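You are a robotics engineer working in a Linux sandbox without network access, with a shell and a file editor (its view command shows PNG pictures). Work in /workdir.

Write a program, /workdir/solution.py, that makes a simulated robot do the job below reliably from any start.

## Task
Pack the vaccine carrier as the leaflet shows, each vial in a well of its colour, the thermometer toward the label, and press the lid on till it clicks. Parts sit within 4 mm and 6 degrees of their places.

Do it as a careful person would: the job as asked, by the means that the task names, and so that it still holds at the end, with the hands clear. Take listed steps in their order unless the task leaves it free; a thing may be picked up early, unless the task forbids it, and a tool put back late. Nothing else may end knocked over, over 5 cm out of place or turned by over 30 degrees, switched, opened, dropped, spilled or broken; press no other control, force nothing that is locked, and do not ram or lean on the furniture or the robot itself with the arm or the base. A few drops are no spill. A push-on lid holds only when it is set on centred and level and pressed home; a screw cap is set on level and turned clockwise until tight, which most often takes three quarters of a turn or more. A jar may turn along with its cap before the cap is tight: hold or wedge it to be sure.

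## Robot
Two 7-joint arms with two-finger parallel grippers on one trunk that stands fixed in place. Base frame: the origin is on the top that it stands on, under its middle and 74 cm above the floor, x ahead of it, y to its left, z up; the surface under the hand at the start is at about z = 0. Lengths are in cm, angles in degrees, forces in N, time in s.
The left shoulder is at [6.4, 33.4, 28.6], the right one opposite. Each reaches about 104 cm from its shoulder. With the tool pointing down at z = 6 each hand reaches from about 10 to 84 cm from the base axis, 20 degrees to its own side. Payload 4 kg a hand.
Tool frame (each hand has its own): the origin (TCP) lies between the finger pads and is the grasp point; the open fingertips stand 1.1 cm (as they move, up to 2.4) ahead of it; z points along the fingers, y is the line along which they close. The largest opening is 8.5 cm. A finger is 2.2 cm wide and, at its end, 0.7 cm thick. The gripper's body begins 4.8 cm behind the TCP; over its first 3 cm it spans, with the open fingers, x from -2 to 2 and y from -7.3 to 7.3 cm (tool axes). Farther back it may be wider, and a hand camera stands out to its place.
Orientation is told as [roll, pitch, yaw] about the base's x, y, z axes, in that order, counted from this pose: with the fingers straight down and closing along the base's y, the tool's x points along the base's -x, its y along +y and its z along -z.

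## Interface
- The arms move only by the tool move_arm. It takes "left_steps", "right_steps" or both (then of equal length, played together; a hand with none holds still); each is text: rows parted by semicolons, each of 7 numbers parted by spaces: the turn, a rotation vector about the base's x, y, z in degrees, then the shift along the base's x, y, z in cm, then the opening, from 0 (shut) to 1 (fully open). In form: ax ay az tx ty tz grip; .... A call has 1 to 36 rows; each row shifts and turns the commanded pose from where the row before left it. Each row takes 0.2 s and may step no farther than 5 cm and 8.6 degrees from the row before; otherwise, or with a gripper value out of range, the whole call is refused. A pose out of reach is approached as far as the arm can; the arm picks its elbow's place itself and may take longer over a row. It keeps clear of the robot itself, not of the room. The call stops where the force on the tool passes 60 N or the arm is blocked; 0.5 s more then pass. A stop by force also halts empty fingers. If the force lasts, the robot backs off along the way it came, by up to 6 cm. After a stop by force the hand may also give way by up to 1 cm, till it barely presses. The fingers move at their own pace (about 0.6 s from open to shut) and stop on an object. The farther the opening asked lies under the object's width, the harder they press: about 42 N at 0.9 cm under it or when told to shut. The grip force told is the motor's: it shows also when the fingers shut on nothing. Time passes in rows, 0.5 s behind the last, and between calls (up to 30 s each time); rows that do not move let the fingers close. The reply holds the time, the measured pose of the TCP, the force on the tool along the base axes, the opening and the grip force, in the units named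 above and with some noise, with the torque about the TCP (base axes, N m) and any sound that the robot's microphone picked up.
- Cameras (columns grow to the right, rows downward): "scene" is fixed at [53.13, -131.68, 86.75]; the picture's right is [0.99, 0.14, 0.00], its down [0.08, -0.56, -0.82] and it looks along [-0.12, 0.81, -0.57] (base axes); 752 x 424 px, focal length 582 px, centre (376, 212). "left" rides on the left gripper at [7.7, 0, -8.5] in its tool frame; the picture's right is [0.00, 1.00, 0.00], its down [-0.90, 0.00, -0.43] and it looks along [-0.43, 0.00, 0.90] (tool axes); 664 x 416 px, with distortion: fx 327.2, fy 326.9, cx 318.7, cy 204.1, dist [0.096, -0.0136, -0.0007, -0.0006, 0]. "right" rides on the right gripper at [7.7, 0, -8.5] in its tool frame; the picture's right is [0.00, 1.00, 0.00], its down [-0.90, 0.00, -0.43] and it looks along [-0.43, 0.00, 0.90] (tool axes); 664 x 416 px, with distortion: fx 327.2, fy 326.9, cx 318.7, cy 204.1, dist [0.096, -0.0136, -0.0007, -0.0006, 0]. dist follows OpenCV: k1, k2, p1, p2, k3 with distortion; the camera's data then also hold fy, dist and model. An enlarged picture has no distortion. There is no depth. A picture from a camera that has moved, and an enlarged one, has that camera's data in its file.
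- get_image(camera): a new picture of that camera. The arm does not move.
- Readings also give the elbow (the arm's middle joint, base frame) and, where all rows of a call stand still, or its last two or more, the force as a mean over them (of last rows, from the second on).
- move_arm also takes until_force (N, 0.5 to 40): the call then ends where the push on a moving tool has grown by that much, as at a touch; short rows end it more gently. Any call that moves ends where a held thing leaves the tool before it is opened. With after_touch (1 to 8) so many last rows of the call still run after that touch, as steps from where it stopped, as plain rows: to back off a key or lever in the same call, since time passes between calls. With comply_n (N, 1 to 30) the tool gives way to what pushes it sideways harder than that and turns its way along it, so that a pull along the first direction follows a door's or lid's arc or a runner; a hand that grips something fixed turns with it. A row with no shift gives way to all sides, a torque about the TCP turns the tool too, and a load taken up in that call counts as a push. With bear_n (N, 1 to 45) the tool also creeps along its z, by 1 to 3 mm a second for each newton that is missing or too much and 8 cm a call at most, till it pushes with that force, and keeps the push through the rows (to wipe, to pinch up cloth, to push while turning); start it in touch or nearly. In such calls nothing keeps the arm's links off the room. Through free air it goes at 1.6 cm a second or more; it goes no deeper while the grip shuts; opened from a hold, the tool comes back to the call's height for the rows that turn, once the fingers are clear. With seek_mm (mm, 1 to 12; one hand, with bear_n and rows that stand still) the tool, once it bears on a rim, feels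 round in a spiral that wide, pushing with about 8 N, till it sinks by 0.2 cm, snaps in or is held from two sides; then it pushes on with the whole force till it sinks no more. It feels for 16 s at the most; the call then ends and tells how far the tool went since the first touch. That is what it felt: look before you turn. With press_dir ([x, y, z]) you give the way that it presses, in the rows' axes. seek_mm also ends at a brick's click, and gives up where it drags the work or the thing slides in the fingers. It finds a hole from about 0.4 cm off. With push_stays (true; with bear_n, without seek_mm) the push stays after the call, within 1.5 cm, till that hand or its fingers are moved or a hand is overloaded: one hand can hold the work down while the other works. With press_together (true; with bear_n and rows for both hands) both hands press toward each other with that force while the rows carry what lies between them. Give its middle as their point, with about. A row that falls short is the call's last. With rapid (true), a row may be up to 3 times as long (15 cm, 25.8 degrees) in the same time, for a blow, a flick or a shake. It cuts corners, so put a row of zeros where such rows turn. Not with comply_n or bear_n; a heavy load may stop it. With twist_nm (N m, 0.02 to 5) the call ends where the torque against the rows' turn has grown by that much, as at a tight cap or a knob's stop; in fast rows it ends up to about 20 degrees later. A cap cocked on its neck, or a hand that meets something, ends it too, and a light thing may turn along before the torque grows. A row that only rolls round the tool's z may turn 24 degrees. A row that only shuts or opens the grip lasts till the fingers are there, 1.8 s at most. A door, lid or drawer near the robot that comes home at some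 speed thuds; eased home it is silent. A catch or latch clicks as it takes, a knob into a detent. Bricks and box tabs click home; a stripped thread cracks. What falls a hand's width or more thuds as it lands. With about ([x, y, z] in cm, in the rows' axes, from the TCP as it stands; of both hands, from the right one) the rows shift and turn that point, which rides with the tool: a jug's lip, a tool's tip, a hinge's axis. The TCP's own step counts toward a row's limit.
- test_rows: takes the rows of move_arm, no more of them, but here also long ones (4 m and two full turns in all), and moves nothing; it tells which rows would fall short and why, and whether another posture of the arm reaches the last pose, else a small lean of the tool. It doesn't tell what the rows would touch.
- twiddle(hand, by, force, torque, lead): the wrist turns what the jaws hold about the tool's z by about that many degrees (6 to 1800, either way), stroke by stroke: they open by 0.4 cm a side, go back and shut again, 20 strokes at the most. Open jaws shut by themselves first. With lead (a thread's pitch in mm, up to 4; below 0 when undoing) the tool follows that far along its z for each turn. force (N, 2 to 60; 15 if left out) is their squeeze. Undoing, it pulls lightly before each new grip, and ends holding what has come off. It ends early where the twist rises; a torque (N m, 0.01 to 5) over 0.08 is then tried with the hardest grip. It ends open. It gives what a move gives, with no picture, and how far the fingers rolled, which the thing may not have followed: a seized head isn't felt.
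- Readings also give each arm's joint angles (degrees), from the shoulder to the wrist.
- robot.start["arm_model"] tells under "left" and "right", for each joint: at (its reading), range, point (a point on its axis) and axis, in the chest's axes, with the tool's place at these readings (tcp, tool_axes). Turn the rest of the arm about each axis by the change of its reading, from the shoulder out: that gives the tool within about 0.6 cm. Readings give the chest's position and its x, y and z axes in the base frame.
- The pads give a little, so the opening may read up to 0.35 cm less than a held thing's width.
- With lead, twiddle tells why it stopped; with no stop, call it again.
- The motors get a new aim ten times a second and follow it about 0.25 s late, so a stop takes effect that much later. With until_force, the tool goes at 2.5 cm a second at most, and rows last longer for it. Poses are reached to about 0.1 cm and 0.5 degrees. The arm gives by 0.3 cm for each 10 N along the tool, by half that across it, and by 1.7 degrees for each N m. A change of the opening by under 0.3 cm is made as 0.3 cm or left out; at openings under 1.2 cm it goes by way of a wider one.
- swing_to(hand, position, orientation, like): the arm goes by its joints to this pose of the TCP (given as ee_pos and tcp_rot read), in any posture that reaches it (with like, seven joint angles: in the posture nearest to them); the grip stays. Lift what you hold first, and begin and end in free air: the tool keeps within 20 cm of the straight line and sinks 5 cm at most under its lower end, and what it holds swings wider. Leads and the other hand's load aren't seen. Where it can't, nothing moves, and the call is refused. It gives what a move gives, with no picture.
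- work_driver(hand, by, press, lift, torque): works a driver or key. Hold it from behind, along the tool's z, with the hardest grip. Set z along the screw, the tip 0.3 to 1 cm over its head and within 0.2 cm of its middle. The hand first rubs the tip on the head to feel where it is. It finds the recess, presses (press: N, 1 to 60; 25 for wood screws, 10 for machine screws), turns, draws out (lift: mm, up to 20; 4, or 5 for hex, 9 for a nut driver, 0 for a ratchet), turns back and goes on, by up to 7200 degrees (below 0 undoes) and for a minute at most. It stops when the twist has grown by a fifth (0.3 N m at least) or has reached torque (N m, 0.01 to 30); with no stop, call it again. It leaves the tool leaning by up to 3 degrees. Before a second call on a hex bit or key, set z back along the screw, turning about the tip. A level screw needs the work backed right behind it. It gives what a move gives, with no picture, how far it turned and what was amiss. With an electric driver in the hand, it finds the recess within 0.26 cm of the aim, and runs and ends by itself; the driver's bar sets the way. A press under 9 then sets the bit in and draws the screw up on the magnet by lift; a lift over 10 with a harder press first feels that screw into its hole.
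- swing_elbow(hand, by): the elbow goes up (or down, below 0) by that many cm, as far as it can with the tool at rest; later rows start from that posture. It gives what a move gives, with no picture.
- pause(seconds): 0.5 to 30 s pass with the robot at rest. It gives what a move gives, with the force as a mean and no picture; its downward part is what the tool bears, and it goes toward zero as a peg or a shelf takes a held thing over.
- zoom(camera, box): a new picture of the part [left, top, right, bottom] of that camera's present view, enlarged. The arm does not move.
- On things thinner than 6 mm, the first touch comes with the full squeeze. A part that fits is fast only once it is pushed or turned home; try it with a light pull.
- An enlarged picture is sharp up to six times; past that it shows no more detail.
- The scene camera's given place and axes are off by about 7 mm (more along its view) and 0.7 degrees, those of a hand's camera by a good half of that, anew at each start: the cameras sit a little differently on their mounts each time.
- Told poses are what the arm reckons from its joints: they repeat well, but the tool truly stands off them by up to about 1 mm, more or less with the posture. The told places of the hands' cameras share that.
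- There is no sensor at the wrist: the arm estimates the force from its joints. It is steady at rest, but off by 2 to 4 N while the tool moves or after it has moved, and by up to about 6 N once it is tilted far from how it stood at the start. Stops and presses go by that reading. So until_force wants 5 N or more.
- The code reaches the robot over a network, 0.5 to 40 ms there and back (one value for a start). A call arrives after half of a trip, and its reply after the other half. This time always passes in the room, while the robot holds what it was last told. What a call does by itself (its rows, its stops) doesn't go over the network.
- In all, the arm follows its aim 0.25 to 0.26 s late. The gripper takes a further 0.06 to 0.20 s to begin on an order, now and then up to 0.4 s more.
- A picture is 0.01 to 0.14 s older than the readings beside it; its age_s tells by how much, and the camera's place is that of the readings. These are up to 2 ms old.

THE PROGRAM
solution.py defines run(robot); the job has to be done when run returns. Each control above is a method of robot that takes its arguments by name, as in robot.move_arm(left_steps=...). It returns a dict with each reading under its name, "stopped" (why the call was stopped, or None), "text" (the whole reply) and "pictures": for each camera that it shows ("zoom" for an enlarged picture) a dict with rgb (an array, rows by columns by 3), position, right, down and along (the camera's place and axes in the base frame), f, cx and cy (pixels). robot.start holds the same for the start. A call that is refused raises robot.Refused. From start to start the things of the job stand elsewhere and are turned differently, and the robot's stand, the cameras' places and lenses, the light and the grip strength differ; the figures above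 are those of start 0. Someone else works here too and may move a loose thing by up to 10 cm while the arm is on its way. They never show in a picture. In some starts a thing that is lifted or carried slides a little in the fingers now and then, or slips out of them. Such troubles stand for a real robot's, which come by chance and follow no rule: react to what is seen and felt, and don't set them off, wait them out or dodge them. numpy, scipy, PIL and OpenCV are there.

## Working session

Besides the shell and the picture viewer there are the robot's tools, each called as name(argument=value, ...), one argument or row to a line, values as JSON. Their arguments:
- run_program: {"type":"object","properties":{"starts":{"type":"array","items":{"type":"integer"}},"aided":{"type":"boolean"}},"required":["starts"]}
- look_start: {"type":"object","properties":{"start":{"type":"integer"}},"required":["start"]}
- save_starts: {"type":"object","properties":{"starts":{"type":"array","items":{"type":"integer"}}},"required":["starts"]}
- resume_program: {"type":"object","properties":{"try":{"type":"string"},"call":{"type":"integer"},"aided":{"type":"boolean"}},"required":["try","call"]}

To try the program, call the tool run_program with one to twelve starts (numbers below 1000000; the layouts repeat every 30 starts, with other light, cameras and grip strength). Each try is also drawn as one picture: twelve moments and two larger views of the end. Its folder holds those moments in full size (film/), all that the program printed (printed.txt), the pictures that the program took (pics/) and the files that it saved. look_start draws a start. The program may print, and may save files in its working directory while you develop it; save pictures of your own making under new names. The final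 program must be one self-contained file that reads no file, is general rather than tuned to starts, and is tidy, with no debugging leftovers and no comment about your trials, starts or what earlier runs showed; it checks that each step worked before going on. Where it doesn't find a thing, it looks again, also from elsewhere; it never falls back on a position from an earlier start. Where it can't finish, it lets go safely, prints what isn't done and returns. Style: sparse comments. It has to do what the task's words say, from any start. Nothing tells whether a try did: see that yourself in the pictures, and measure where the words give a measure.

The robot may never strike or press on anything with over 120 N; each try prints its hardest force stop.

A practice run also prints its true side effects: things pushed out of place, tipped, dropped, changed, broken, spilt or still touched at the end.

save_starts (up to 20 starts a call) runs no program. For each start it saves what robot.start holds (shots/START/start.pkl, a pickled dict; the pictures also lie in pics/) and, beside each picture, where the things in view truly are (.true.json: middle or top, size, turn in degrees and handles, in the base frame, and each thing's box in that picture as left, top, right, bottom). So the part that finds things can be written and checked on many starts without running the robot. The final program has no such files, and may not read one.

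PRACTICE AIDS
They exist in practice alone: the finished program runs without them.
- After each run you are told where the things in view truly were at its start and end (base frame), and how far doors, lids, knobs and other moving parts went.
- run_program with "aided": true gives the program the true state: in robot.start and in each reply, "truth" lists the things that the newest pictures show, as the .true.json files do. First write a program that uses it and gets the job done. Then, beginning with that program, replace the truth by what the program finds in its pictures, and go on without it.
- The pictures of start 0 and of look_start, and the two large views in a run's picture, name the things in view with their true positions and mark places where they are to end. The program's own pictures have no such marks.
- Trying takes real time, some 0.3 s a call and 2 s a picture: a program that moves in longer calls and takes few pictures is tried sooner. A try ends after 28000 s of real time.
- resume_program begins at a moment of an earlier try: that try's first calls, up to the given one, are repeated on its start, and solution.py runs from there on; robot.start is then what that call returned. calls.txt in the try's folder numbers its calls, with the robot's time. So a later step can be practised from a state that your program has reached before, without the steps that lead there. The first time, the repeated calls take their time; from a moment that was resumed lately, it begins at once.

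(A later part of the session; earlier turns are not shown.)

run_program(
  starts=[0,1,2,4,5,6,7,8],
  aided=true,
)

```text
start 0: the program ran to its end; ended at 374 s after 346 calls; force stops 0; side effects: none; picture: runs/010_start0/film.png
truly, at the start (base frame, cm): ice pack middle [48.8, -23.4, 5.2], turned 51.0 degrees; ice pack middle [53.4, -27.2, 5.2], turned 51.0 degrees; ice pack middle [58.0, -57.1, 4.8], turned -44.0 degrees; ice pack middle [46.6, -50.0, 4.8], turned -49.0 degrees; vial insert middle [13.1, -7.0, 3.6], turned -28.0 degrees; vaccine vial middle [9.2, 2.5, 2.5], turned 22.0 degrees; vaccine vial middle [16.9, 14.0, 2.5], turned 66.0 degrees; diluent vial middle [13.7, -27.5, 2.5], turned -5.0 degrees; diluent vial middle [22.4, 1.5, 2.5], turned 18.0 degrees; thermometer middle [10.7, 9.1, 3.4], turned -14.0 degrees; foam pad middle [24.0, -42.3, 1.7], turned -159.0 degrees; carrier lid middle [43.5, 7.6, 4.6], turned -142.0 degrees; ice pack rack middle [55.7, -29.1, 1.3], turned -39.0 degrees; vaccine carrier middle [31.5, -18.0, 4.9], turned -45.0 degrees; leaflet middle [73.3, -18.6, 13.3], turned -53.0 degrees
truly, at the end (base frame, cm): ice pack middle [36.4, -13.3, 6.8], turned -45.0 degrees; ice pack middle [26.7, -13.1, 6.8], turned -135.0 degrees; ice pack middle [26.7, -22.8, 6.8], turned 135.0 degrees; ice pack middle [36.4, -22.8, 6.8], turned 45.0 degrees; vaccine vial middle [31.5, -14.2, 4.9], turned -104.0 degrees; vaccine vial middle [27.7, -18.0, 4.9], turned 44.0 degrees; diluent vial middle [31.5, -38.7, 1.2], turned -173.0 degrees; foam pad middle [30.8, -18.7, 11.6], turned -45.0 degrees; carrier lid middle [31.5, -18.0, 13.3], turned -45.0 degrees; vaccine carrier middle [31.5, -18.0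, 4.9], turned -45.0 degrees; ice pack rack middle [55.7, -29.1, 1.3], turned -39.0 degrees; leaflet middle [73.3, -18.6, 13.3], turned -53.0 degrees
  4.1 45.6  0.4 58.1  0.2]
   unparked l [27.02  3.96 36.01] F [ 0.   0.  -1.4] w 8.53 0.1 
[48.4  6.5 -6.3 89.8  0.7 83.7  0.5]
   test every row is in reach 
   grip l [ 14.53 -27.59   5.16] F [ 1.3 -1.3 -2. ] w 2.39 41.6 
   CARRY l [ 30.77 -34.47  24.99] F [-1.6  0.1  1.2] w 2.39 41.9 fell short

right_grip_width: 3.04
right_grasp_force: 0.0
right_joint angles: [-5.8, -3.6, 4.1, 45.6, 0.4, 58.1, 0.1]
right_elbow: [3.27, -33.3, 70.6]
left joints allow a turn about the tool's z of: [0.0, -70.0]
chest position: [0.01, 0.01, 28.55]
chest axes: [[1.0, 0.0, 0.0], [0.0, 1.0, 0.0], [0.0, 0.0, 1.0]]
== diluent vial [31.1, -35.1, 22.3] left [np.float64(8.3), np.float64(-0.02), 37, 35, 20]
   test every row is in reach 
   MOVED at high ([31.5, -38.7, 1.2], -173.0) from [ 31.1 -35.1  19.8] 122.0
FALLEN {'name': 'diluent vial', 'centre': [31.5, -38.7, 1.2], 'size': [2.4, 2.4, 5.0], 'yaw': -173.0, 'tilt': 90, 'foot_top_z': [-0.4, 2.8]}
== diluent vial [22.4, 1.5, 2.5] right [np.float64(5.2), np.float64(-0.02), 23, 10, 20]
   parked l [34.13 -6.29 88.59] F [-0.4 -0.3  1.7] w 4.03 0.2 
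[55.6 -4.1  2.2 45.7 -1.9 58.7  1.3]
   unparked r [ 41.79 -39.58  36.  ] F [3.7 0.1 1. ] w 3.04 0.1 
[-6.7  6.9  4.6 89.4 -0.6 83.7  1.2]
   test every row is in reach 
   grip r [21.9   1.54  5.24] F [ 4.4 -2.9  1.4] w 2.37 41.4 
   in 1.12 r [ 31.5  -21.22   8.74] F [ 3.2 -2.6 -0.1] w 2.37 42.0 touch
   end [ 2.69 -2.69  2.4 ] -12 0
== thermometer [10.7, 9.1, 3.4] right [np.float64(3.6), np.float64(1.1), 29, 22, -15]
   test every row is in reach 
   grip r [11.09  9.08  7.73] F [3.9 0.1 3.1] w 1.2 42.2 
   in 1.73 r [ 29.62 -19.92  11.82] F [ 3.3 -1.7  3.5] w 1.2 41.3 touch
   end [ 0.   -3.11  2.4 ] 89 0
== foam pad [24.0, -42.3, 1.7] right [np.float64(9.0), 1, 11, 33, -22]
   test every row is in reach 
   grip r [ 24.2  -42.97   4.46] F [ 0.1 -1.3  4. ] w 1.17 41.0 
   in 0.03 r [ 31.97 -17.55  13.65] F [ 1.5 -0.3  3.3] w 0.99 41.8 touch
   end [ 0.   -0.71  9.  ] 0 8
== carrier lid [43.5, 7.6, 4.6] right [np.float64(6.9), 1, 39, 21, 0]
   test every row is in reach 
   grip r [43.55  7.65  9.59] F [ 4.3 -0.2  5.4] w 1.61 41.9 
   in 0.09 r [ 31.47 -17.99  18.44] F [ 1.9 -0.2  0.8] w 1.61 41.6 touch
   press -0.11 r [ 31.43 -18.06  18.24] F [ 2.7  0.1 -0.4] w 1.61 42.2 touch
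['heard: snap', "stopped in row 15 (right hand): the force on the tool changed by as much as was asked; the commanded pose now lies on the row's line, as far along as the tool got"]
   end [0.  0.  8.7] 0 0

start 1: the program ran to its end; ended at 407 s after 354 calls; force stops 0; side effects: none; picture: runs/010_start1/film.png
truly, at the start (base frame, cm): ice pack middle [49.1, -25.0, 5.2], turned 53.0 degrees; ice pack middle [53.8, -28.7, 5.2], turned 53.0 degrees; ice pack middle [58.6, -32.3, 5.2], turned 53.0 degrees; ice pack middle [62.2, -51.4, 4.8], turned 76.0 degrees; vial insert middle [9.3, -13.3, 3.6], turned -48.0 degrees; vaccine vial middle [42.4, -8.2, 2.5], turned -18.0 degrees; vaccine vial middle [22.6, 10.0, 2.5], turned -154.0 degrees; diluent vial middle [26.8, 6.0, 2.5], turned 72.0 degrees; thermometer middle [11.1, -0.9, 3.4], turned 9.0 degrees; foam pad middle [30.7, -45.7, 1.7], turned -23.0 degrees; carrier lid middle [38.0, 16.0, 4.6], turned 47.0 degrees; ice pack rack middle [56.2, -30.5, 1.3], turned -37.0 degrees; vaccine carrier middle [31.5, -18.0, 4.9], turned -45.0 degrees
truly, at the end (base frame, cm): ice pack middle [36.3, -13.1, 6.8], turned -45.0 degrees; ice pack middle [26.7, -13.2, 6.8], turned -135.0 degrees; ice pack middle [26.6, -22.8, 6.8], turned 135.0 degrees; ice pack middle [36.3, -22.7, 6.8], turned -135.0 degrees; vial insert middle [31.5, -18.0, 5.6], turned -46.0 degrees; vaccine vial middle [31.5, -14.2, 4.9], turned -147.0 degrees; vaccine vial middle [27.6, -18.0, 4.9], turned 10.0 degrees; diluent vial middle [35.2, -18.0, 4.9], turned 32.0 degrees; foam pad middle [32.1, -18.7, 11.6], turned -45.0 degrees; carrier lid middle [31.5, -18.0, 13.3], turned -45.0 degrees; vaccine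 carrier middle [31.5, -18.0, 4.9], turned -45.0 degrees; ice pack rack middle [56.2, -30.5, 1.3], turned -37.0 degrees
102 0
== vaccine vial [22.6, 10.0, 2.5] right [np.float64(1.7), np.float64(-0.22), 20, 24, -20]
   test every row is in reach 
   grip r [22.02  9.91  5.14] F [ 0.6 -1.2  0.3] w 2.38 40.4 
   in 1.23 r [ 28.22 -18.02   8.85] F [ 1.4  0.8 -1.7] w 2.38 40.8 touch
   end [-2.69 -2.69  2.4 ] 55 0
== diluent vial [26.8, 6.0, 2.5] left [np.float64(3.0), np.float64(-0.02), 21, 35, 20]
   parked r [ 53.79 -41.87  88.52] F [ 3.9 -0.4  0.1] w 3.04 0.1 
[-9.8 -3.8  1.5 45.6 -1.2 58.4  0.8]
   unparked l [26.94  4.05 35.95] F [ 0.   2.7 -1.2] w 8.5 0.0 
[48.8  6.4 -5.7 90.   0.5 83.7  0.3]
   test every row is in reach 
   grip l [26.34  5.64  5.32] F [-0.9  4.1 -1.6] w 2.38 40.9 
   in 1.13 l [ 34.79 -18.09   8.75] F [-0.7  0.9  0.6] w 2.38 41.2 touch
   end [2.69 2.69 2.4 ] 77 0
== diluent vial [19.4, -5.4, 2.5] right [np.float64(3.8), np.float64(-0.02), 13, 11, 20]
   parked l [34.16 -6.33 88.5 ] F [5.3 0.8 4. ] w 3.04 0.1 
[50.7 -4.1 -1.8 45.8 -2.9 58.5  1.9]
   unparked r [ 41.49 -39.73  35.94] F [ 1.5  0.2 -2.4] w 3.04 0.1 
[-9.6  6.6  1.7 89.7 -0.3 83.7  1.1]
   test every row is in reach 
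   grip r [18.91 -4.97  5.25] F [ 1.9 -1.4 -1.9] w 2.38 39.8 
   in 1.10 r [ 31.53 -21.24   8.72] F [ 1.4 -0.6 -0.1] w 2.38 40.8 touch
   end [ 2.76 -2.76  2.4 ] -148 0
== thermometer [11.1, -0.9, 3.4] right [np.float64(2.9), np.float64(1.1), 24, 23, -15]
   test every row is in reach 
   grip r [11.55 -0.84  7.73] F [2.2 0.5 0.5] w 1.21 40.8 
   in 0.03 r [ 29.55 -19.89  10.12] F [1.8 0.9 1.2] w 1.21 40.7 touch
   end [-0.07 -3.18  2.4 ] 90 0
== foam pad [30.7, -45.7, 1.7] right [np.float64(7.6), 1, 19, 21, -12]
   test every row is in reach 
   grip r [ 31.03 -45.83   4.42] F [1.2 2.  1.3] w 1.01 41.0 
   SLID held [ 0.  -0.6 -0. ] tilt 1 dyaw 0 w 1.01 [30.4, -46.3, 22.2] [20.5, 24.0]
   SLID moved [-0.  -0.7  0. ] tilt 0 dyaw 0 w 1.01 [31.1, -18.5, 22.3] [20.5, 24.0]
   SLID over [ 0.  -0.7 -0. ] tilt 0 dyaw 0 w 1.01 [31.0, -18.5, 13.8] [12.1, 15.5]
   in -0.08 r [ 31.78 -18.23  13.62] F [ 1.5 -0.2  1.2] w 1.01 41.4 touch
   SLID in [-0.  -0.7 -0. ] tilt 0 dyaw 0 w 1.01 [31.0, -18.5, 10.9] [9.2, 12.6]
   end [ 0.64 -0.07  9.1 ] 0 6
== carrier lid [38.0, 16.0, 4.6] right [np.float64(4.9), 1, 35, 22, 0]
   test every row is in reach 
   grip r [37.95 15.94  9.61] F [ 2.5 -0.9  3.9] w 1.6 40.9 
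   in 0.10 r [ 31.44 -18.01  18.45] F [ 1.6  0.3 -2.6] w 1.6 40.9 touch
   press -0.11 r [ 31.38 -17.99  18.24] F [-5.6 -5.1 29.2] w 1.6 41.0 
['heard: snap']
   end [0.  0.  8.7] 0 0

start 2: the program ran to its end; ended at 384 s after 356 calls; force stops 0; side effects: none; picture: runs/010_start2/film.png
truly, at the start (base frame, cm): ice pack middle [61.7, -37.8, 5.2], turned 46.0 degrees; ice pack middle [54.4, -28.0, 5.2], turned 45.0 degrees; ice pack middle [58.7, -32.3, 5.2], turned 45.0 degrees; ice pack middle [31.9, -44.3, 4.8], turned -163.0 degrees; vial insert middle [13.9, -10.8, 3.6], turned -40.0 degrees; vaccine vial middle [24.2, 17.0, 2.5], turned -48.0 degrees; vaccine vial middle [20.3, 14.7, 2.5], turned -142.0 degrees; diluent vial middle [44.0, -8.1, 2.5], turned -158.0 degrees; diluent vial middle [20.7, -1.6, 2.5], turned -103.0 degrees; thermometer middle [11.4, 4.9, 3.4], turned -19.0 degrees; foam pad middle [42.0, -34.3, 1.7], turned -40.0 degrees; carrier lid middle [40.1, 10.4, 4.6], turned -58.0 degrees; ice pack rack middle [56.5, -30.1, 1.3], turned -45.0 degrees; vaccine carrier middle [31.5, -18.0, 4.9], turned -45.0 degrees; leaflet middle [73.2, -19.8, 13.3], turned -49.0 degrees
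truly, at the end (base frame, cm): ice pack middle [36.3, -13.2, 6.8], turned -45.0 degrees; ice pack middle [26.7, -13.1, 6.8], turned 45.0 degrees; ice pack middle [26.6, -22.8, 6.8], turned 135.0 degrees; ice pack middle [36.3, -22.8, 6.8], turned -135.0 degrees; vial insert middle [31.4, -18.1, 5.6], turned -46.0 degrees; vaccine vial middle [31.5, -14.3, 4.9], turned 100.0 degrees; vaccine vial middle [27.6, -18.0, 4.9], turned 45.0 degrees; diluent vial middle [35.3, -18.2, 4.9], turned 12.0 degrees; foam pad middle [30.8, -18.6, 11.5], turned -42.0 degrees; carrier lid middle [31.5, -18.0, 13.3], turned -45.0 degrees; vaccine carrier middle [31.5, -18.0, 4.9], turned -45.0 degrees; ice pack rack middle [56.5, -30.1, 1.3], turned -45.0 degrees; leaflet middle [73.2, -19.8, 13.3], turned -49.0 degrees
ch 
   grip r [24.01 17.41  5.21] F [1.6 2.2 0.5] w 2.38 43.9 
   in 1.22 r [ 31.6  -14.77   8.84] F [ 0.6 -0.7  0.8] w 2.38 43.9 touch
   end [-2.62  2.62  2.4 ] 146 0
== vaccine vial [20.3, 14.7, 2.5] right [np.float64(4.5), np.float64(-0.22), 35, 23, -20]
   test every row is in reach 
   grip r [19.76 14.7   5.24] F [1.6 0.5 2. ] w 2.41 44.2 
   in 1.28 r [ 28.26 -17.94   8.9 ] F [2.4 1.4 0.7] w 2.41 43.8 touch
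   end [-2.76 -2.76  2.4 ] 90 0
== diluent vial [44.0, -8.1, 2.5] left [np.float64(2.6), np.float64(-0.02), 17, 35, 20]
   parked r [ 53.88 -41.91  88.51] F [ 1.8  1.  -1.4] w 3.02 0.0 
[-10.5  -4.    1.   46.2  -1.7  57.7   1.4]
   unparked l [26.92  3.96 35.97] F [ 0.2 -1.6  0.5] w 8.53 0.0 
[51.5  6.3 -2.6 90.   0.1 83.7  0.8]
   test every row is in reach 
   grip l [44.52 -7.96  5.21] F [ 0.6 -0.7  2. ] w 2.38 44.3 
   in 1.13 l [ 34.75 -18.04   8.75] F [ 0.1 -1.3 -0.3] w 2.38 44.0 touch
   end [2.9  2.62 2.4 ] 57 0
== diluent vial [20.7, -1.6, 2.5] right [np.float64(4.1), np.float64(-0.02), 11, 11, 20]
   parked l [34.24 -6.37 88.58] F [0.3 0.1 1.7] w 3.02 0.1 
[55.1 -4.   1.8 45.6 -1.9 58.6  1.3]
   unparked r [ 41.49 -39.78  35.89] F [ 2.6 -1.1 -1. ] w 3.02 0.1 
[-9.9  6.7  1.2 89.8 -0.1 83.5  1.1]
   test every row is in reach 
   grip r [20.39 -1.12  5.2 ] F [-0.2  0.5 -0.1] w 2.41 43.8 
   in 0.94 r [ 31.51 -21.22   8.56] F [3.5 1.4 0.3] w 2.41 43.8 touch
   end [ 2.69 -2.83  2.4 ] -88 0
== thermometer [11.4, 4.9, 3.4] right [np.float64(2.8), np.float64(1.1), 24, 23, -15]
   test every row is in reach 
   grip r [11.76  4.66  7.7 ] F [1.1 0.7 1. ] w 1.19 44.1 
   in 0.01 r [ 29.63 -19.95  10.1 ] F [ 2.  -0.3  0.9] w 1.19 44.1 touch
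   end [-0.07 -3.18  2.4 ] 90 0
== foam pad [42.0, -34.3, 1.7] right [np.float64(3.5), 1, 15, 17, 0]
   test every row is in reach 
   grip r [ 41.98 -34.34   4.46] F [1.4 1.  0. ] w 1.01 43.8 
   in -0.08 r [ 31.55 -18.09  13.66] F [0.6 0.5 0.4] w 1.01 43.9 touch
   end [-0.21 -0.92  7.8 ] 3 24
== carrier lid [40.1, 10.4, 4.6] right [np.float64(11.3), 1, 39, 22, 0]
   test every row is in reach 
   grip r [40.04 10.37  9.7 ] F [ 1.7  1.9 -0.9] w 1.58 43.8 
   in 0.15 r [ 31.55 -18.02  18.5 ] F [ 2.3  2.2 -3.4] w 1.58 43.9 touch
   press 0.04 r [ 31.51 -17.99  18.39] F [ 0.2  0.7 -2.1] w 1.58 43.8 touch
['heard: snap', "stopped in row 15 (right hand): the force on the tool changed by as much as was asked; the commanded pose now lies on the row's line, as far along as the tool got"]
   end [0.  0.  8.7] 0 0

start 4: the program ran to its end; ended at 362 s after 340 calls; force stops 0; side effects: none; picture: runs/010_start4/film.png
truly, at the start (base frame, cm): ice pack middle [49.9, -23.5, 5.2], turned 43.0 degrees; ice pack middle [54.0, -27.9, 5.2], turned 43.0 degrees; ice pack middle [58.0, -32.4, 5.2], turned 43.0 degrees; ice pack middle [70.1, -45.5, 4.8], turned 61.0 degrees; vial insert middle [15.3, -6.2, 3.6], turned -18.0 degrees; vaccine vial middle [25.4, 4.0, 2.5], turned 175.0 degrees; vaccine vial middle [25.5, 17.5, 2.5], turned -64.0 degrees; diluent vial middle [17.5, 14.3, 2.5], turned -137.0 degrees; diluent vial middle [11.9, 15.9, 2.5], turned 50.0 degrees; thermometer middle [10.5, 5.3, 3.4], turned 34.0 degrees; foam pad middle [42.0, -38.0, 1.7], turned -140.0 degrees; carrier lid middle [43.5, 8.9, 4.6], turned -44.0 degrees; vaccine carrier middle [31.5, -18.0, 4.9], turned -45.0 degrees; ice pack rack middle [56.0, -30.1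, 1.3], turned -47.0 degrees
truly, at the end (base frame, cm): ice pack middle [36.3, -13.2, 6.8], turned -45.0 degrees; vial insert middle [31.5, -18.0, 5.6], turned -45.0 degrees; vaccine vial middle [31.6, -14.2, 4.9], turned -123.0 degrees; vaccine vial middle [27.7, -17.9, 4.9], turned 122.0 degrees; diluent vial middle [35.4, -18.0, 4.9], turned 60.0 degrees; diluent vial middle [31.5, -21.8, 4.9], turned 101.0 degrees; thermometer middle [29.3, -20.2, 5.8], turned 45.0 degrees; carrier lid middle [31.5, -18.0, 13.3], turned -45.0 degrees; vaccine carrier middle [31.5, -18.0, 4.9], turned -45.0 degrees; ice pack rack middle [56.0, -30.1, 1.3], turned -47.0 degrees; leaflet middle [73.5, -20.4, 13.3], turned -49.0 degrees
  0.6  2.4] w 2.81 39.8 
   in 0.16 r [ 36.37 -22.8   12.55] F [-0.8 -0.9 -1.9] w 2.81 39.8 touch
   end [ 6.79 -0.    2.  ] -90 0
== vial insert [15.3, -6.2, 3.6] right [np.float64(4.2), np.float64(1.82), 10, 13, 0]
   test every row is in reach ['stopped', 'every row is in reach', 'truth']
   grip r [15.28 -6.32  8.07] F [-1.4  0.1  0.8] w 1.4 39.8 
   in 0.01 r [ 31.44 -17.96  10.06] F [-0.4 -1.5  2. ] w 1.4 39.5 touch
   end [-0.14  0.    2.  ] 0 0
== vaccine vial [25.4, 4.0, 2.5] right [np.float64(3.7), np.float64(-0.02), 6, 5, 20]
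   test every row is in reach 
   grip r [24.91  3.8   5.21] F [-2.6 -0.7  1.5] w 2.36 40.1 
   in 1.21 r [ 31.54 -14.77   8.83] F [-1.8 -3.3  0. ] w 2.36 39.9 touch
   end [-2.69  2.69  2.4 ] -77 0
== vaccine vial [25.5, 17.5, 2.5] right [np.float64(3.4), np.float64(-0.22), 34, 22, -20]
   test every row is in reach 
   grip r [24.95 17.5   5.21] F [-1.8  0.  -1.7] w 2.36 39.7 
   in 1.09 r [ 28.29 -17.95   8.71] F [-1.1 -3.9  0.1] w 2.36 39.7 touch
   end [-2.69 -2.55  2.4 ] 167 0
== diluent vial [17.5, 14.3, 2.5] right [np.float64(3.2), np.float64(-0.7), 28, 4, 20]
   test every row is in reach 
   grip r [17.94 13.94  5.27] F [-0.6 -1.3  1.9] w 2.36 39.7 
   in 1.71 r [ 34.73 -17.85   9.33] F [-0.4  0.7 -1.3] w 2.36 39.8 touch
   end [2.76 2.76 2.4 ] 105 0
== diluent vial [11.9, 15.9, 2.5] right [np.float64(5.8), np.float64(-0.02), 15, 10, 20]
   test every row is in reach 
   grip r [12.37 16.2   5.14] F [ 0.6 -0.5  1.7] w 2.36 39.5 
   in 1.15 r [ 31.53 -21.31   8.77] F [0.3 0.2 0.9] w 2.36 40.0 touch
   end [ 2.76 -2.76  2.4 ] 146 0
== thermometer [10.5, 5.3, 3.4] right [np.float64(4.0), np.float64(1.1), 39, 22, -15]
   test every row is in reach 
   grip r [10.86  5.51  7.64] F [-1.6 -0.2  1. ] w 1.21 39.8 
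   in -0.09 r [ 29.57 -19.9   10.  ] F [ 1.  -1.5  2.8] w 1.21 40.9 touch
   end [ 0.   -3.11  2.4 ] 90 0
== foam pad [42.0, -38.0, 1.7] right [np.float64(4.6), 1, 15, 16, 0]
   test every row is in reach 
   grip r [ 41.98 -37.98   4.52] F [-0.8 -0.5 -1.3] w 1.04 39.8 
   in -0.09 r [ 31.49 -17.97  13.65] F [-0.9 -0.8  1.7] w 1.01 40.1 touch
   end [-0.07  0.21  9.7 ] 0 0
== carrier lid [43.5, 8.9, 4.6] right [np.float64(10.0), 1, 39, 21, 0]
   test every row is in reach 
   grip r [43.55  8.9   9.68] F [-1.4 -1.9 -0.6] w 1.6 39.9 
   in 0.19 r [ 31.42 -18.05  18.54] F [ 0.5 -0.6 -0.4] w 1.6 40.1 touch
   press 0.02 r [ 31.51 -18.1   18.37] F [-5.5 -5.5 34.1] w 1.6 39.4 
['heard: snap']
   end [0.  0.  8.7] 0 0

start 5: the program ran to its end; ended at 344 s after 342 calls; force stops 5, the hardest at 95 N; side effects: vc vial is still touched; picture: runs/010_start5/film.png
truly, at the start (base frame, cm): ice pack middle [50.2, -16.2, 5.2], turned 47.0 degrees; ice pack middle [47.5, 2.0, 4.8], turned 58.0 degrees; ice pack middle [59.0, -24.4, 5.2], turned 47.0 degrees; ice pack middle [61.7, -42.8, 4.8], turned -7.0 degrees; vial insert middle [20.1, 2.9, 3.6], turned -38.0 degrees; vaccine vial middle [8.6, 10.8, 2.5], turned 79.0 degrees; vaccine vial middle [26.4, -26.0, 2.5], turned 136.0 degrees; diluent vial middle [24.7, 12.0, 2.5], turned -164.0 degrees; diluent vial middle [38.3, 2.2, 2.5], turned 162.0 degrees; thermometer middle [11.9, 6.9, 3.4], turned 9.0 degrees; foam pad middle [47.3, -32.6, 1.7], turned -160.0 degrees; carrier lid middle [41.9, 20.0, 4.6], turned -55.0 degrees; vaccine carrier middle [31.5, -11.0, 4.9], turned -45.0 degrees; leaflet middle [73.6, -11.6, 13.3], turned -51.0 degrees; ice pack rack middle [56.8, -22.4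, 1.3], turned -43.0 degrees
truly, at the end (base frame, cm): ice pack middle [34.3, -5.9, 6.8], turned -39.0 degrees; ice pack middle [28.3, -12.4, 10.2], turned -65.0 degrees; ice pack middle [15.4, -29.7, 1.4], turned 109.0 degrees; ice pack middle [29.6, -12.8, 5.4], turned 15.0 degrees; vial insert middle [50.3, -23.3, 4.1], turned 178.0 degrees; vaccine vial middle [34.6, 4.2, 1.2], turned 174.0 degrees; vaccine vial middle [35.9, -8.9, 87.8], turned -147.0 degrees; diluent vial middle [36.2, -14.2, 8.2], turned 177.0 degrees; diluent vial middle [33.3, -18.6, 4.5], turned 40.0 degrees; thermometer middle [36.4, -23.2, 3.4], turned 49.0 degrees; foam pad middle [31.6, -12.2, 12.7], turned -41.0 degrees; carrier lid middle [31.7, -11.0, 14.3], turned -45.0 degrees; vaccine carrier middle [30.0, -11.3, 4.9], turned -39.0 degrees; ice pack rack middle [56.8, -22.4, 1.3], turned -43.0 degrees; leaflet middle [73.6, -11.6, 13.3], turned -51.0 degrees
2, 11.1]
   CARRY r [ 31.92 -14.81  14.73] F [ 0.4 -1.5 -1.7] w 0.0 33.7 stopped in row 6 (right hand): the force on the tool passed its limit at 87 N (the readings are from after the
st position: [0.0, 0.01, 28.58]
chest axes: [[1.0, 0.0001, 0.0], [-0.0001, 1.0, 0.0], [0.0, 0.0, 1.0]]
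stops so far: 4, the hardest at 95 N
stopped in row 6 (right hand): the force on the tool passed its limit at 87 N (the readings are from after the stop); the commanded pose is now the measured one
FALLEN {'name': 'diluent vial', 'centre': [36.2, -14.2, 8.2], 'size': [2.4, 2.4, 5.0], 'yaw': 180.0, 'tilt': 22, 'foot_top_z': [5.2, 11.1]}
== thermometer [11.9, 6.9, 3.4] right [np.float64(3.8), np.float64(0.47), 26, 17, 0]
   test every row is in reach 
   grip r [11.87  6.86  7.71] F [ 0.5 -0.4 -0.2] w 1.2 44.6 
   SLID over [-0.   0.1  0.8] tilt 3 dyaw 0 w 1.2 [30.0, -13.3, 14.2] [10.7, 17.7]
   CARRY r [ 29.95 -13.33  17.73] F [-1.3 -1.4  4.1] w 1.2 44.6 stopped in row 5 (right hand): the force on the tool passed its limit at 60 N (the readings are from after the
.0]
chest position: [0.0, 0.01, 28.58]
chest axes: [[1.0, 0.0, 0.0], [0.0, 1.0, 0.0], [0.0, 0.0, 1.0]]
stops so far: 5, the hardest at 95 N
stopped in row 5 (right hand): the force on the tool passed its limit at 60 N (the readings are from after the stop); the commanded pose is now the measured one
== thermometer [30.0, -13.3, 14.2] right [np.float64(6.4), np.float64(0.47), 25, 17, 0]
   test every row is in reach 
   MOVED at high ([36.4, -23.2, 3.4], 48.0) from [ 30.  -13.3  10.7] 45.0
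FALLEN {'name': 'thermometer', 'centre': [36.4, -23.2, 3.4], 'size': [2.7, 1.2, 6.8], 'yaw': 48.0, 'tilt': 24, 'foot_top_z': [0.0, 6.7]}
== foam pad [47.6, -33.2, 1.7] right [np.float64(7.4), 1, 21, 25, 0]
   test every row is in reach 
   grip r [ 47.65 -33.24   4.44] F [0.1 0.1 0.6] w 0.99 44.9 
   SLID over [ 0.  -0.   0.1] tilt 4 dyaw 0 w 0.99 [31.4, -11.0, 13.9] [11.7, 16.0]
   in 2.63 r [ 31.44 -10.94  16.37] F [ 1.1 -1.  -1. ] w 0.99 44.9 touch
   SLID in [-0.  -0.1  0.1] tilt 4 dyaw 0 w 0.99 [31.5, -10.9, 13.7] [11.5, 15.8]
   end [ 0.92 -0.78  9.4 ] -3 21
== carrier lid [41.9, 20.0, 4.6] right [np.float64(8.1), 1, 24, 29, 0]
   test every row is in reach 
   grip r [41.93 19.97  9.64] F [1.9 0.2 0.1] w 1.61 44.6 
   in 1.25 r [ 31.51 -11.01  19.6 ] F [ 0.9 -0.9 -3.6] w 1.61 45.0 touch
   press 1.00 r [ 31.65 -10.99  19.35] F [ 0.1 -7.2 25.5] w 1.61 44.9 
['stops so far: 5, the hardest at 95 N']
   end [0.14 0.14 9.4 ] -6 1

start 6: the program ran to its end; ended at 366 s after 337 calls; force stops 0; side effects: none; picture: runs/010_start6/film.png
truly, at the start (base frame, cm): ice pack middle [48.5, -17.6, 5.2], turned 45.0 degrees; ice pack middle [65.2, -45.9, 4.8], turned -20.0 degrees; ice pack middle [56.9, -26.1, 5.2], turned 45.0 degrees; ice pack middle [48.5, -42.3, 4.8], turned -87.0 degrees; vial insert middle [11.6, -17.1, 3.6], turned 118.0 degrees; vaccine vial middle [34.4, 27.7, 2.5], turned 92.0 degrees; vaccine vial middle [23.1, 6.9, 2.5], turned -25.0 degrees; diluent vial middle [17.9, 8.5, 2.5], turned 78.0 degrees; diluent vial middle [25.5, 11.6, 2.5], turned -60.0 degrees; thermometer middle [15.2, 17.6, 3.4], turned 20.0 degrees; foam pad middle [26.8, -31.3, 1.7], turned -129.0 degrees; carrier lid middle [44.3, 14.9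, 4.6], turned -50.0 degrees; ice pack rack middle [54.8, -23.9, 1.3], turned -45.0 degrees; leaflet middle [71.6, -10.5, 13.3], turned -49.0 degrees; vaccine carrier middle [31.5, -11.0, 4.9], turned -45.0 degrees
truly, at the end (base frame, cm): ice pack middle [36.2, -6.1, 6.8], turned -45.0 degrees; vial insert middle [31.5, -11.0, 5.6], turned -45.0 degrees; vaccine vial middle [27.7, -11.0, 4.9], turned 135.0 degrees; diluent vial middle [35.4, -10.9, 4.9], turned 79.0 degrees; diluent vial middle [31.5, -14.8, 4.9], turned -135.0 degrees; thermometer middle [29.3, -13.2, 5.8], turned -135.0 degrees; foam pad middle [30.8, -11.6, 11.6], turned -45.0 degrees; carrier lid middle [31.5, -11.0, 13.3], turned -45.0 degrees; vaccine carrier middle [31.5, -11.0, 4.9], turned -45.0 degrees; ice pack rack middle [54.8, -23.9, 1.3], turned -45.0 degrees; leaflet middle [71.6, -10.5, 13.3], turned -49.0 degrees
 1.4  1.3] w 1.4 35.9 
   in -0.02 r [ 31.65 -11.39   9.97] F [-1.5 -0.1  1.2] w 1.4 35.8 touch
   end [0. 0. 2.] 0 0
== vaccine vial [34.4, 27.7, 2.5] right [np.float64(3.0), np.float64(-0.02), 20, 9, 20]
   test every row is in reach 
   grip r [33.88 27.82  5.18] F [-0.5 -0.7  1.1] w 2.38 36.0 
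   in 1.22 r [31.51 -7.71  8.84] F [-1.9  0.6  1.5] w 2.38 35.9 touch
   end [-2.76  2.76  2.4 ] -123 0
== vaccine vial [23.1, 6.9, 2.5] right [np.float64(1.2), np.float64(-0.02), 12, 5, 20]
   test every row is in reach 
   grip r [22.54  6.65  5.18] F [-0.4 -1.1  1.5] w 2.41 35.6 
   in 1.17 r [ 28.22 -10.92   8.79] F [-1.6  1.4  0.6] w 2.41 36.0 touch
   end [-2.83 -2.69  2.4 ] 179 0
== diluent vial [17.9, 8.5, 2.5] right [np.float64(3.4), np.float64(-0.02), 24, 7, 20]
   test every row is in reach 
   grip r [17.27  8.49  5.15] F [-0.6  0.3  1.7] w 2.38 35.8 
   in 1.11 r [ 34.8  -10.93   8.73] F [-1.3  1.2 -0.3] w 2.38 36.0 touch
   end [2.69 2.83 2.4 ] 124 0
== diluent vial [25.5, 11.6, 2.5] right [np.float64(3.0), np.float64(-0.02), 34, 9, 20]
   test every row is in reach 
   grip r [24.92 11.82  5.25] F [-0.1 -0.2  1.1] w 2.41 35.4 
   in 1.07 r [ 31.52 -14.2    8.69] F [-3.3  1.4 -2. ] w 2.41 35.4 touch
   end [ 2.69 -2.69  2.4 ] -90 0
== thermometer [15.2, 17.6, 3.4] right [np.float64(6.4), np.float64(0.47), 38, 16, 0]
   test every row is in reach 
   grip r [15.24 17.59  7.78] F [-0.4  1.3  0.3] w 1.19 35.4 
   in 1.69 r [ 29.31 -13.14  11.84] F [-2.   1.   0.5] w 1.19 35.6 touch
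   end [ 0.   -3.11  2.4 ] -90 0
== foam pad [26.8, -31.3, 1.7] right [np.float64(2.1), 1, 12, 30, -22]
   test every row is in reach 
   grip r [ 27.32 -31.65   4.46] F [-2.7 -1.3  5.5] w 1.04 35.8 
   SLID held [-0.1  0.9 -0.1] tilt 0 dyaw 0 w 1.04 [27.3, -30.6, 22.1] [20.3, 23.8]
   SLID moved [ 0.   0.9 -0.1] tilt 0 dyaw 0 w 1.04 [30.8, -10.5, 22.2] [20.5, 24.0]
   SLID over [ 0.   0.9 -0.1] tilt 0 dyaw 0 w 1.04 [30.9, -10.4, 13.7] [11.9, 15.4]
   in 0.01 r [ 31.95 -10.56  13.63] F [-1.8  0.   1.1] w 1.04 35.6 touch
   SLID in [-0.   0.9 -0.1] tilt 0 dyaw 0 w 1.04 [30.9, -10.4, 10.9] [9.2, 12.6]
   end [ 0.   -0.57  9.  ] 0 11
== carrier lid [44.3, 14.9, 4.6] right [np.float64(10.0), 1, 30, 28, 0]
   test every row is in reach 
   grip r [44.29 14.91  9.69] F [-2.1 -0.1  4.2] w 1.58 35.9 
   in 0.17 r [ 31.5  -11.    18.52] F [-1.6  2.2 -1.8] w 1.58 35.9 touch
   press 0.01 r [ 31.47 -10.94  18.36] F [-8.7 -4.  33.1] w 1.58 36.1 
['heard: snap']
   end [0.  0.  8.7] 0 0

start 7: the program ran to its end; ended at 386 s after 341 calls; force stops 0; side effects: none; picture: runs/010_start7/film.png
truly, at the start (base frame, cm): ice pack middle [50.1, -22.8, 5.2], turned 42.0 degrees; ice pack middle [67.8, -44.9, 4.8], turned -60.0 degrees; ice pack middle [58.1, -31.7, 5.2], turned 42.0 degrees; ice pack middle [60.1, -49.3, 4.8], turned 155.0 degrees; vial insert middle [13.0, -4.2, 3.6], turned 123.0 degrees; vaccine vial middle [24.7, 14.8, 2.5], turned 180.0 degrees; vaccine vial middle [53.2, -3.3, 2.5], turned -169.0 degrees; diluent vial middle [13.5, -29.4, 2.5], turned -42.0 degrees; diluent vial middle [33.5, 22.0, 2.5], turned -4.0 degrees; thermometer middle [17.4, 12.9, 3.4], turned -4.0 degrees; foam pad middle [41.5, -40.4, 1.7], turned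 85.0 degrees; carrier lid middle [42.7, 9.2, 4.6], turned -43.0 degrees; vaccine carrier middle [31.5, -18.0, 4.9], turned -45.0 degrees; ice pack rack middle [56.1, -29.5, 1.3], turned -48.0 degrees; leaflet middle [73.6, -18.6, 13.3], turned -51.0 degrees
truly, at the end (base frame, cm): ice pack middle [36.3, -13.2, 6.8], turned -45.0 degrees; ice pack middle [26.6, -13.3, 6.8], turned -135.0 degrees; ice pack middle [26.6, -22.8, 6.8], turned 135.0 degrees; ice pack middle [36.3, -22.8, 7.0], turned -135.0 degrees; vial insert middle [31.5, -17.9, 5.6], turned -44.0 degrees; vaccine vial middle [31.4, -14.0, 4.9], turned -102.0 degrees; diluent vial middle [35.3, -17.9, 4.9], turned 147.0 degrees; foam pad middle [31.9, -18.0, 12.1], turned 135.0 degrees; carrier lid middle [31.5, -17.9, 13.7], turned -45.0 degrees; vaccine carrier middle [31.5, -18.0, 4.9], turned -45.0 degrees; ice pack rack middle [56.1, -29.5, 1.3], turned -48.0 degrees; leaflet middle [73.6, -18.6, 13.3], turned -51.0 degrees
 [np.float64(2.8), np.float64(-0.02), 22, 7, 20]
   test every row is in reach 
   grip r [24.17 14.57  5.24] F [ 1.3 -1.1 -0.1] w 2.37 24.8 
   in 1.08 r [ 31.49 -14.75   8.7 ] F [ 0.1 -0.1  1. ] w 2.37 25.2 touch
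   end [-2.62  2.76  2.4 ] -59 0
== vaccine vial [53.2, -3.3, 2.5] left [np.float64(0.8), np.float64(-0.02), 15, 24, 20]
   parked r [ 53.85 -41.97  88.53] F [ 0.7 -0.2 -0.2] w 2.95 0.0 
[-6.5 -3.7  4.3 45.3 -0.7 58.7  0.9]
   unparked l [26.99  3.98 35.94] F [-0.8 -0.3  2. ] w 8.53 0.0 
[51.4  6.2 -2.7 90.2  0.1 83.5  0.7]
   test every row is in reach 
   grip l [52.93 -2.73  5.22] F [-0.9  0.1  2.3] w 2.37 24.6 
   in 1.10 l [ 28.34 -17.99   8.72] F [-0.5 -0.1 -0.5] w 2.37 25.5 touch
   end [-2.69 -2.69  2.4 ] 122 0
== diluent vial [13.5, -29.4, 2.5] left [np.float64(0.2), np.float64(-0.22), 10, 35, -20]
   test every row is in reach 
   grip l [ 14.04 -29.51   5.19] F [0.2 2.  0.5] w 2.37 24.7 
   in 1.02 l [ 34.69 -18.05   8.64] F [-1.7  0.4  1.1] w 2.37 25.0 touch
   end [2.69 2.55 2.4 ] -169 0
== diluent vial [33.5, 22.0, 2.5] right [np.float64(3.4), np.float64(-0.02), 11, 11, 20]
   parked l [34.19 -6.32 88.6 ] F [-3.5  0.8  1.5] w 2.95 0.0 
[53.5 -4.1  0.5 45.8 -2.1 58.4  1.7]
   unparked r [ 41.43 -39.79  36.01] F [ 1.4 -0.5 -0.4] w 2.95 0.0 
[-7.3  6.4  4.4 89.9 -0.7 83.6  1.8]
   test every row is in reach 
   grip r [33.2  22.33  5.17] F [ 1.6 -0.1  1.3] w 2.39 24.7 
   in 1.54 r [ 31.48 -21.28   9.16] F [0.4 0.7 1.4] w 2.39 25.2 touch
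   end [ 2.55 -2.55  2.4 ] 0 0
== thermometer [17.4, 12.9, 3.4] right [np.float64(8.1), np.float64(1.1), 33, 23, -15]
   test every row is in reach 
   grip r [16.92 12.92  7.69] F [ 0.  -1.   0.9] w 1.2 24.5 
   in 1.69 r [ 29.64 -19.87  11.78] F [ 1.3 -0.5  2.3] w 1.2 25.2 touch
   end [-0.07 -3.04  2.4 ] -89 0
== foam pad [41.5, -40.4, 1.7] right [np.float64(6.9), 1, 21, 21, 12]
   test every row is in reach 
   grip r [ 41.4  -40.75   4.45] F [-0.2 -1.1  1.1] w 1.25 24.1 
   in -0.04 r [ 31.73 -18.33  13.66] F [ 0.4 -0.3  1. ] w 1.08 24.4 touch
   end [ 0.64 -0.07  9.1 ] -180 6
== carrier lid [42.7, 9.2, 4.6] right [np.float64(10.3), 1, 38, 22, 0]
   test every row is in reach 
   grip r [42.66  9.21  9.63] F [ 0.5 -0.5  1.7] w 1.6 24.7 
   in 0.23 r [ 31.46 -17.96  18.58] F [-0.6 -2.   3.4] w 1.6 25.1 touch
   press -0.35 r [ 31.52 -17.9   18.  ] F [-4.3 -2.5 26. ] w 1.55 24.5 
[]
   SLID pressed [-0.  -0.   0.6] tilt 1 dyaw 0 w 1.55 [31.6, -17.9, 13.6] [8.8, 18.5]
   end [-0.07  0.07  8.7 ] 0 2

start 8: the program ran to its end; ended at 387 s after 349 calls; force stops 0; side effects: none; picture: runs/010_start8/film.png
truly, at the start (base frame, cm): ice pack middle [54.9, -0.3, 4.8], turned 66.0 degrees; ice pack middle [54.1, -26.5, 5.2], turned 48.0 degrees; ice pack middle [51.2, -46.8, 4.8], turned 119.0 degrees; ice pack middle [69.4, -48.9, 4.8], turned -7.0 degrees; vial insert middle [12.5, -7.7, 3.6], turned -31.0 degrees; vaccine vial middle [48.9, -8.5, 2.5], turned -157.0 degrees; vaccine vial middle [10.4, 9.4, 2.5], turned -164.0 degrees; diluent vial middle [51.5, 6.4, 2.5], turned 45.0 degrees; diluent vial middle [40.7, -3.8, 2.5], turned 68.0 degrees; thermometer middle [19.6, 6.8, 3.4], turned -10.0 degrees; foam pad middle [34.1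, -44.2, 1.7], turned -62.0 degrees; carrier lid middle [38.1, 17.6, 4.6], turned 134.0 degrees; vaccine carrier middle [31.5, -18.0, 4.9], turned -45.0 degrees; ice pack rack middle [56.3, -28.5, 1.3], turned -42.0 degrees
truly, at the end (base frame, cm): ice pack middle [36.2, -13.1, 6.8], turned -45.0 degrees; ice pack middle [26.8, -13.2, 6.8], turned -135.0 degrees; ice pack middle [26.7, -23.0, 6.8], turned 135.0 degrees; ice pack middle [36.3, -23.0, 6.8], turned 45.0 degrees; vial insert middle [31.5, -18.0, 5.6], turned -45.0 degrees; vaccine vial middle [31.6, -14.1, 4.9], turned -13.0 degrees; vaccine vial middle [27.7, -17.9, 4.9], turned 57.0 degrees; diluent vial middle [35.3, -17.9, 4.9], turned -39.0 degrees; diluent vial middle [31.4, -21.8, 4.9], turned 173.0 degrees; thermometer middle [29.5, -20.0, 7.2], turned -135.0 degrees; foam pad middle [30.9, -18.5, 11.8], turned 47.0 degrees; carrier lid middle [31.5, -18.0, 13.4], turned -45.0 degrees; vaccine carrier middle [31.5, -18.0, 4.9], turned -45.0 degrees; ice pack rack middle [56.3, -28.5, 1.3], turned -42.0 degrees; leaflet middle [74.1, -19.3, 13.3], turned -52.0 degrees
is in reach 
   grip r [48.55 -8.08  5.18] F [ 0.   0.9 -1.1] w 2.37 39.9 
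   SLID over [0.3 0.  0.1] tilt 0 dyaw 0 w 2.37 [31.5, -13.9, 7.4] [4.8, 9.9]
   in 1.46 r [ 31.47 -14.83   9.08] F [ 2.3 -0.8 -0.5] w 2.37 40.0 touch
   end [-2.76  2.76  2.4 ] 30 0
== vaccine vial [10.4, 9.4, 2.5] right [np.float64(3.3), np.float64(-0.22), 32, 22, -20]
   test every row is in reach 
   grip r [10.04  9.7   5.2 ] F [1.4 2.1 1. ] w 2.37 39.5 
   in 1.17 r [ 28.26 -18.03   8.79] F [0.8 0.7 0.8] w 2.37 39.9 touch
   end [-2.76 -2.62  2.4 ] 102 0
== diluent vial [51.5, 6.4, 2.5] left [np.float64(3.8), np.float64(-0.02), 23, 36, 20]
   parked r [ 54.23 -41.19  88.62] F [0.4 2.3 0.6] w 3.03 0.0 
[-5.  -3.6  3.7 45.6  1.5 57.9 -1. ]
   unparked l [26.86  4.03 36.02] F [-1.3 -1.3  1.3] w 8.51 0.1 
[48.6  6.2 -6.2 90.2  0.7 83.6  0. ]
   test every row is in reach 
   grip l [51.56  5.82  5.36] F [ 2.1 -1.   1.7] w 2.37 39.6 
   SLID over [ 0.  -0.  -0.1] tilt 3 dyaw 1 w 2.37 [35.3, -18.0, 7.1] [4.5, 9.7]
   in 1.20 l [ 34.82 -18.12   8.82] F [-0.6  0.3  2.2] w 2.37 39.6 touch
   end [2.83 2.69 2.4 ] 2 0
== diluent vial [40.7, -3.8, 2.5] right [np.float64(2.3), np.float64(-0.02), 12, 10, 20]
   parked l [34.08 -6.17 88.65] F [-1.5 -2.4  0.5] w 3.03 0.1 
[47.3 -4.1 -4.3 45.5 -4.1 58.8  2.3]
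   unparked r [ 41.98 -38.99  36.02] F [ 3.3  0.  -2.7] w 3.03 0.1 
[-6.2  6.9  4.1 89.3 -0.7 83.7  0.4]
   test every row is in reach 
   grip r [41.2  -3.78  5.21] F [ 0.5  0.3 -0.6] w 2.37 39.9 
   in 1.61 r [ 31.48 -21.37   9.23] F [ 0.5  1.2 -1.8] w 2.37 40.3 touch
   end [ 2.69 -2.69  2.4 ] -145 0
== thermometer [19.6, 6.8, 3.4] right [np.float64(4.6), np.float64(1.1), 28, 22, -15]
   test every row is in reach 
   grip r [19.15  6.78  7.74] F [ 0.8  2.2 -0.8] w 1.18 39.9 
   in 1.85 r [ 29.59 -19.91  11.94] F [-1.4  2.2  1.1] w 1.18 40.3 touch
   end [ 0.  -2.4  3.6] -90 14
== foam pad [34.1, -44.2, 1.7] right [np.float64(8.3), 1, 21, 27, -12]
   test every row is in reach 
   grip r [ 34.26 -44.54   4.42] F [ 1.8  0.2 -0.5] w 1.04 39.5 
   in 1.47 r [ 31.7  -17.79  15.17] F [-0.1  2.7  1.1] w 1.0 39.6 touch
   end [-0.07 -0.78  8.6 ] 92 20
== carrier lid [38.1, 17.6, 4.6] right [np.float64(7.6), 1, 34, 21, 0]
   test every row is in reach 
   grip r [38.07 17.54  9.55] F [1.2 0.3 0.1] w 1.59 40.1 
   in 0.55 r [ 31.55 -17.95  18.9 ] F [ 1.4  2.1 -4.1] w 1.59 39.4 touch
   press -0.08 r [ 31.62 -18.21  18.27] F [-0.8 -7.4 18.8] w 1.59 40.1 
['heard: snap']
   end [0.  0.  8.8] 0 0
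```

```bash
cd /workdir/runs; for d in 010_*; do echo "--- $d"; grep -E "^==|SLID|MOVED|LOST|FALLEN|CARRY|DOWN|PRE |MISSING|^   in |^   end" $d/printed.txt | sed 's/np.float64//g' | awk '/^==/{hdr=$0; next} /SLID|MOVED|LOST|FALLEN|CARRY|DOWN|PRE |MISSING/{ if(hdr!=""){print hdr; hdr=""}; print}' | grep -v "SLID moved\|SLID in" | cut -c1-170 | head -24; done; du -sh /workdir/runs; df -h /workdir | tail -1
```

```text
--- 010_start0
== diluent vial [13.7, -27.5, 2.5] left [(-0.1), (-0.12), 14, 35, 30]
   CARRY l [ 30.77 -34.47  24.99] F [-1.6  0.1  1.2] w 2.39 41.9 fell short
== diluent vial [31.1, -35.1, 22.3] left [(8.3), (-0.02), 37, 35, 20]
   MOVED at high ([31.5, -38.7, 1.2], -173.0) from [ 31.1 -35.1  19.8] 122.0
FALLEN {'name': 'diluent vial', 'centre': [31.5, -38.7, 1.2], 'size': [2.4, 2.4, 5.0], 'yaw': -173.0, 'tilt': 90, 'foot_top_z': [-0.4, 2.8]}
--- 010_start1
== foam pad [30.7, -45.7, 1.7] right [(7.6), 1, 19, 21, -12]
   SLID held [ 0.  -0.6 -0. ] tilt 1 dyaw 0 w 1.01 [30.4, -46.3, 22.2] [20.5, 24.0]
   SLID over [ 0.  -0.7 -0. ] tilt 0 dyaw 0 w 1.01 [31.0, -18.5, 13.8] [12.1, 15.5]
--- 010_start2
--- 010_start4
--- 010_start5
== ice pack [47.5, 2.0, 4.8] right [(4.1), 1, 40, 24, 0]
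   SLID over [2.4 0.1 1.1] tilt 39 dyaw 1 w 2.81 [28.2, -4.5, 16.0] [8.9, 23.0]
== vial insert [20.1, 2.9, 3.6] right [(4.2), (1.82), 25, 22, 0]
   SLID over [-0.1  0.   0.3] tilt 0 dyaw -9 w 1.35 [31.6, -11.1, 15.9] [12.2, 19.6]
== vaccine vial [8.6, 10.8, 2.5] right [(2.5), (-0.02), 15, 10, 20]
   SLID over [0.1 0.1 2.7] tilt 7 dyaw 3 w 2.37 [32.0, -6.5, 16.4] [13.8, 19.1]
   CARRY r [32.04 -7.27 16.4 ] F [-0.5 -0.1  3.7] w 2.37 45.2 stopped in row 6 (right hand): the force on the tool passed its limit at 60 N (the readings are from after t
== vaccine vial [32.0, -6.5, 16.4] right [(6.8), (-0.02), 16, 10, 20]
   MOVED at high ([34.6, 4.2, 1.2], 174.0) from [32.  -6.5 13.8] -147.0
FALLEN {'name': 'vaccine vial', 'centre': [34.6, 4.2, 1.2], 'size': [2.4, 2.4, 5.0], 'yaw': 174.0, 'tilt': 90, 'foot_top_z': [-0.3, 2.8]}
== vaccine vial [26.8, -26.3, 2.5] left [(-0.8), (-0.02), 39, 26, 20]
   DOWN l [ 27.03 -25.99   6.16] F [-2.3 -1.2  0.1] w 3.95 0.0 touch
   SLID held [-0.1  0.  -1. ] tilt 1 dyaw -1 w 2.13 [26.9, -26.2, 21.2] [18.7, 23.7]
   SLID over [ 0.2  0.1 -0.3] tilt 6 dyaw -3 w 2.16 [28.2, -11.8, 14.5] [11.9, 17.2]
   CARRY l [ 28.87 -11.68  17.57] F [0.4 1.2 2.1] w 2.16 45.0 stopped in row 6 (left hand): the force on the tool passed its limit at 95 N (the readings are from after th
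== vaccine vial [28.2, -11.8, 14.5] right [(4.9), (-0.02), 16, 5, 20]
   MOVED at high ([34.6, 4.2, 1.2], 174.0) from [ 28.2 -11.8  11.9] 87.0
FALLEN {'name': 'vaccine vial', 'centre': [34.6, 4.2, 1.2], 'size': [2.4, 2.4, 5.0], 'yaw': 174.0, 'tilt': 90, 'foot_top_z': [-0.3, 2.8]}
== diluent vial [24.7, 12.0, 2.5] right [(4.3), (-0.02), 18, 7, 20]
   SLID over [ 0.5  0.  -0.1] tilt 4 dyaw 1 w 2.16 [35.6, -10.5, 12.1] [9.6, 14.7]
   CARRY r [ 34.49 -10.55  14.95] F [-2.7 -1.5  3.4] w 2.16 44.9 stopped in row 6 (right hand): the force on the tool passed its limit at 74 N (the readings are from afte
== diluent vial [35.6, -10.5, 12.1] right [(2.6), (-0.02), 25, 7, 20]
   MOVED at high ([36.3, -14.2, 8.2], -180.0) from [ 35.6 -10.5   9.6] -179.0
FALLEN {'name': 'diluent vial', 'centre': [36.3, -14.2, 8.2], 'size': [2.4, 2.4, 5.0], 'yaw': -180.0, 'tilt': 22, 'foot_top_z': [5.2, 11.1]}
--- 010_start6
== foam pad [26.8, -31.3, 1.7] right [(2.1), 1, 12, 30, -22]
   SLID held [-0.1  0.9 -0.1] tilt 0 dyaw 0 w 1.04 [27.3, -30.6, 22.1] [20.3, 23.8]
   SLID over [ 0.   0.9 -0.1] tilt 0 dyaw 0 w 1.04 [30.9, -10.4, 13.7] [11.9, 15.4]
--- 010_start7
== carrier lid [42.7, 9.2, 4.6] right [(10.3), 1, 38, 22, 0]
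   SLID pressed [-0.  -0.   0.6] tilt 1 dyaw 0 w 1.55 [31.6, -17.9, 13.6] [8.8, 18.5]
--- 010_start8
== vaccine vial [48.9, -8.5, 2.5] right [(2.6), (-0.02), 34, 5, 20]
   SLID over [0.3 0.  0.1] tilt 0 dyaw 0 w 2.37 [31.5, -13.9, 7.4] [4.8, 9.9]
== diluent vial [51.5, 6.4, 2.5] left [(3.8), (-0.02), 23, 36, 20]
   SLID over [ 0.  -0.  -0.1] tilt 3 dyaw 1 w 2.37 [35.3, -18.0, 7.1] [4.5, 9.7]
1.4G	/workdir/runs
/dev/vda        252G  2.9G   79G   4% /
```

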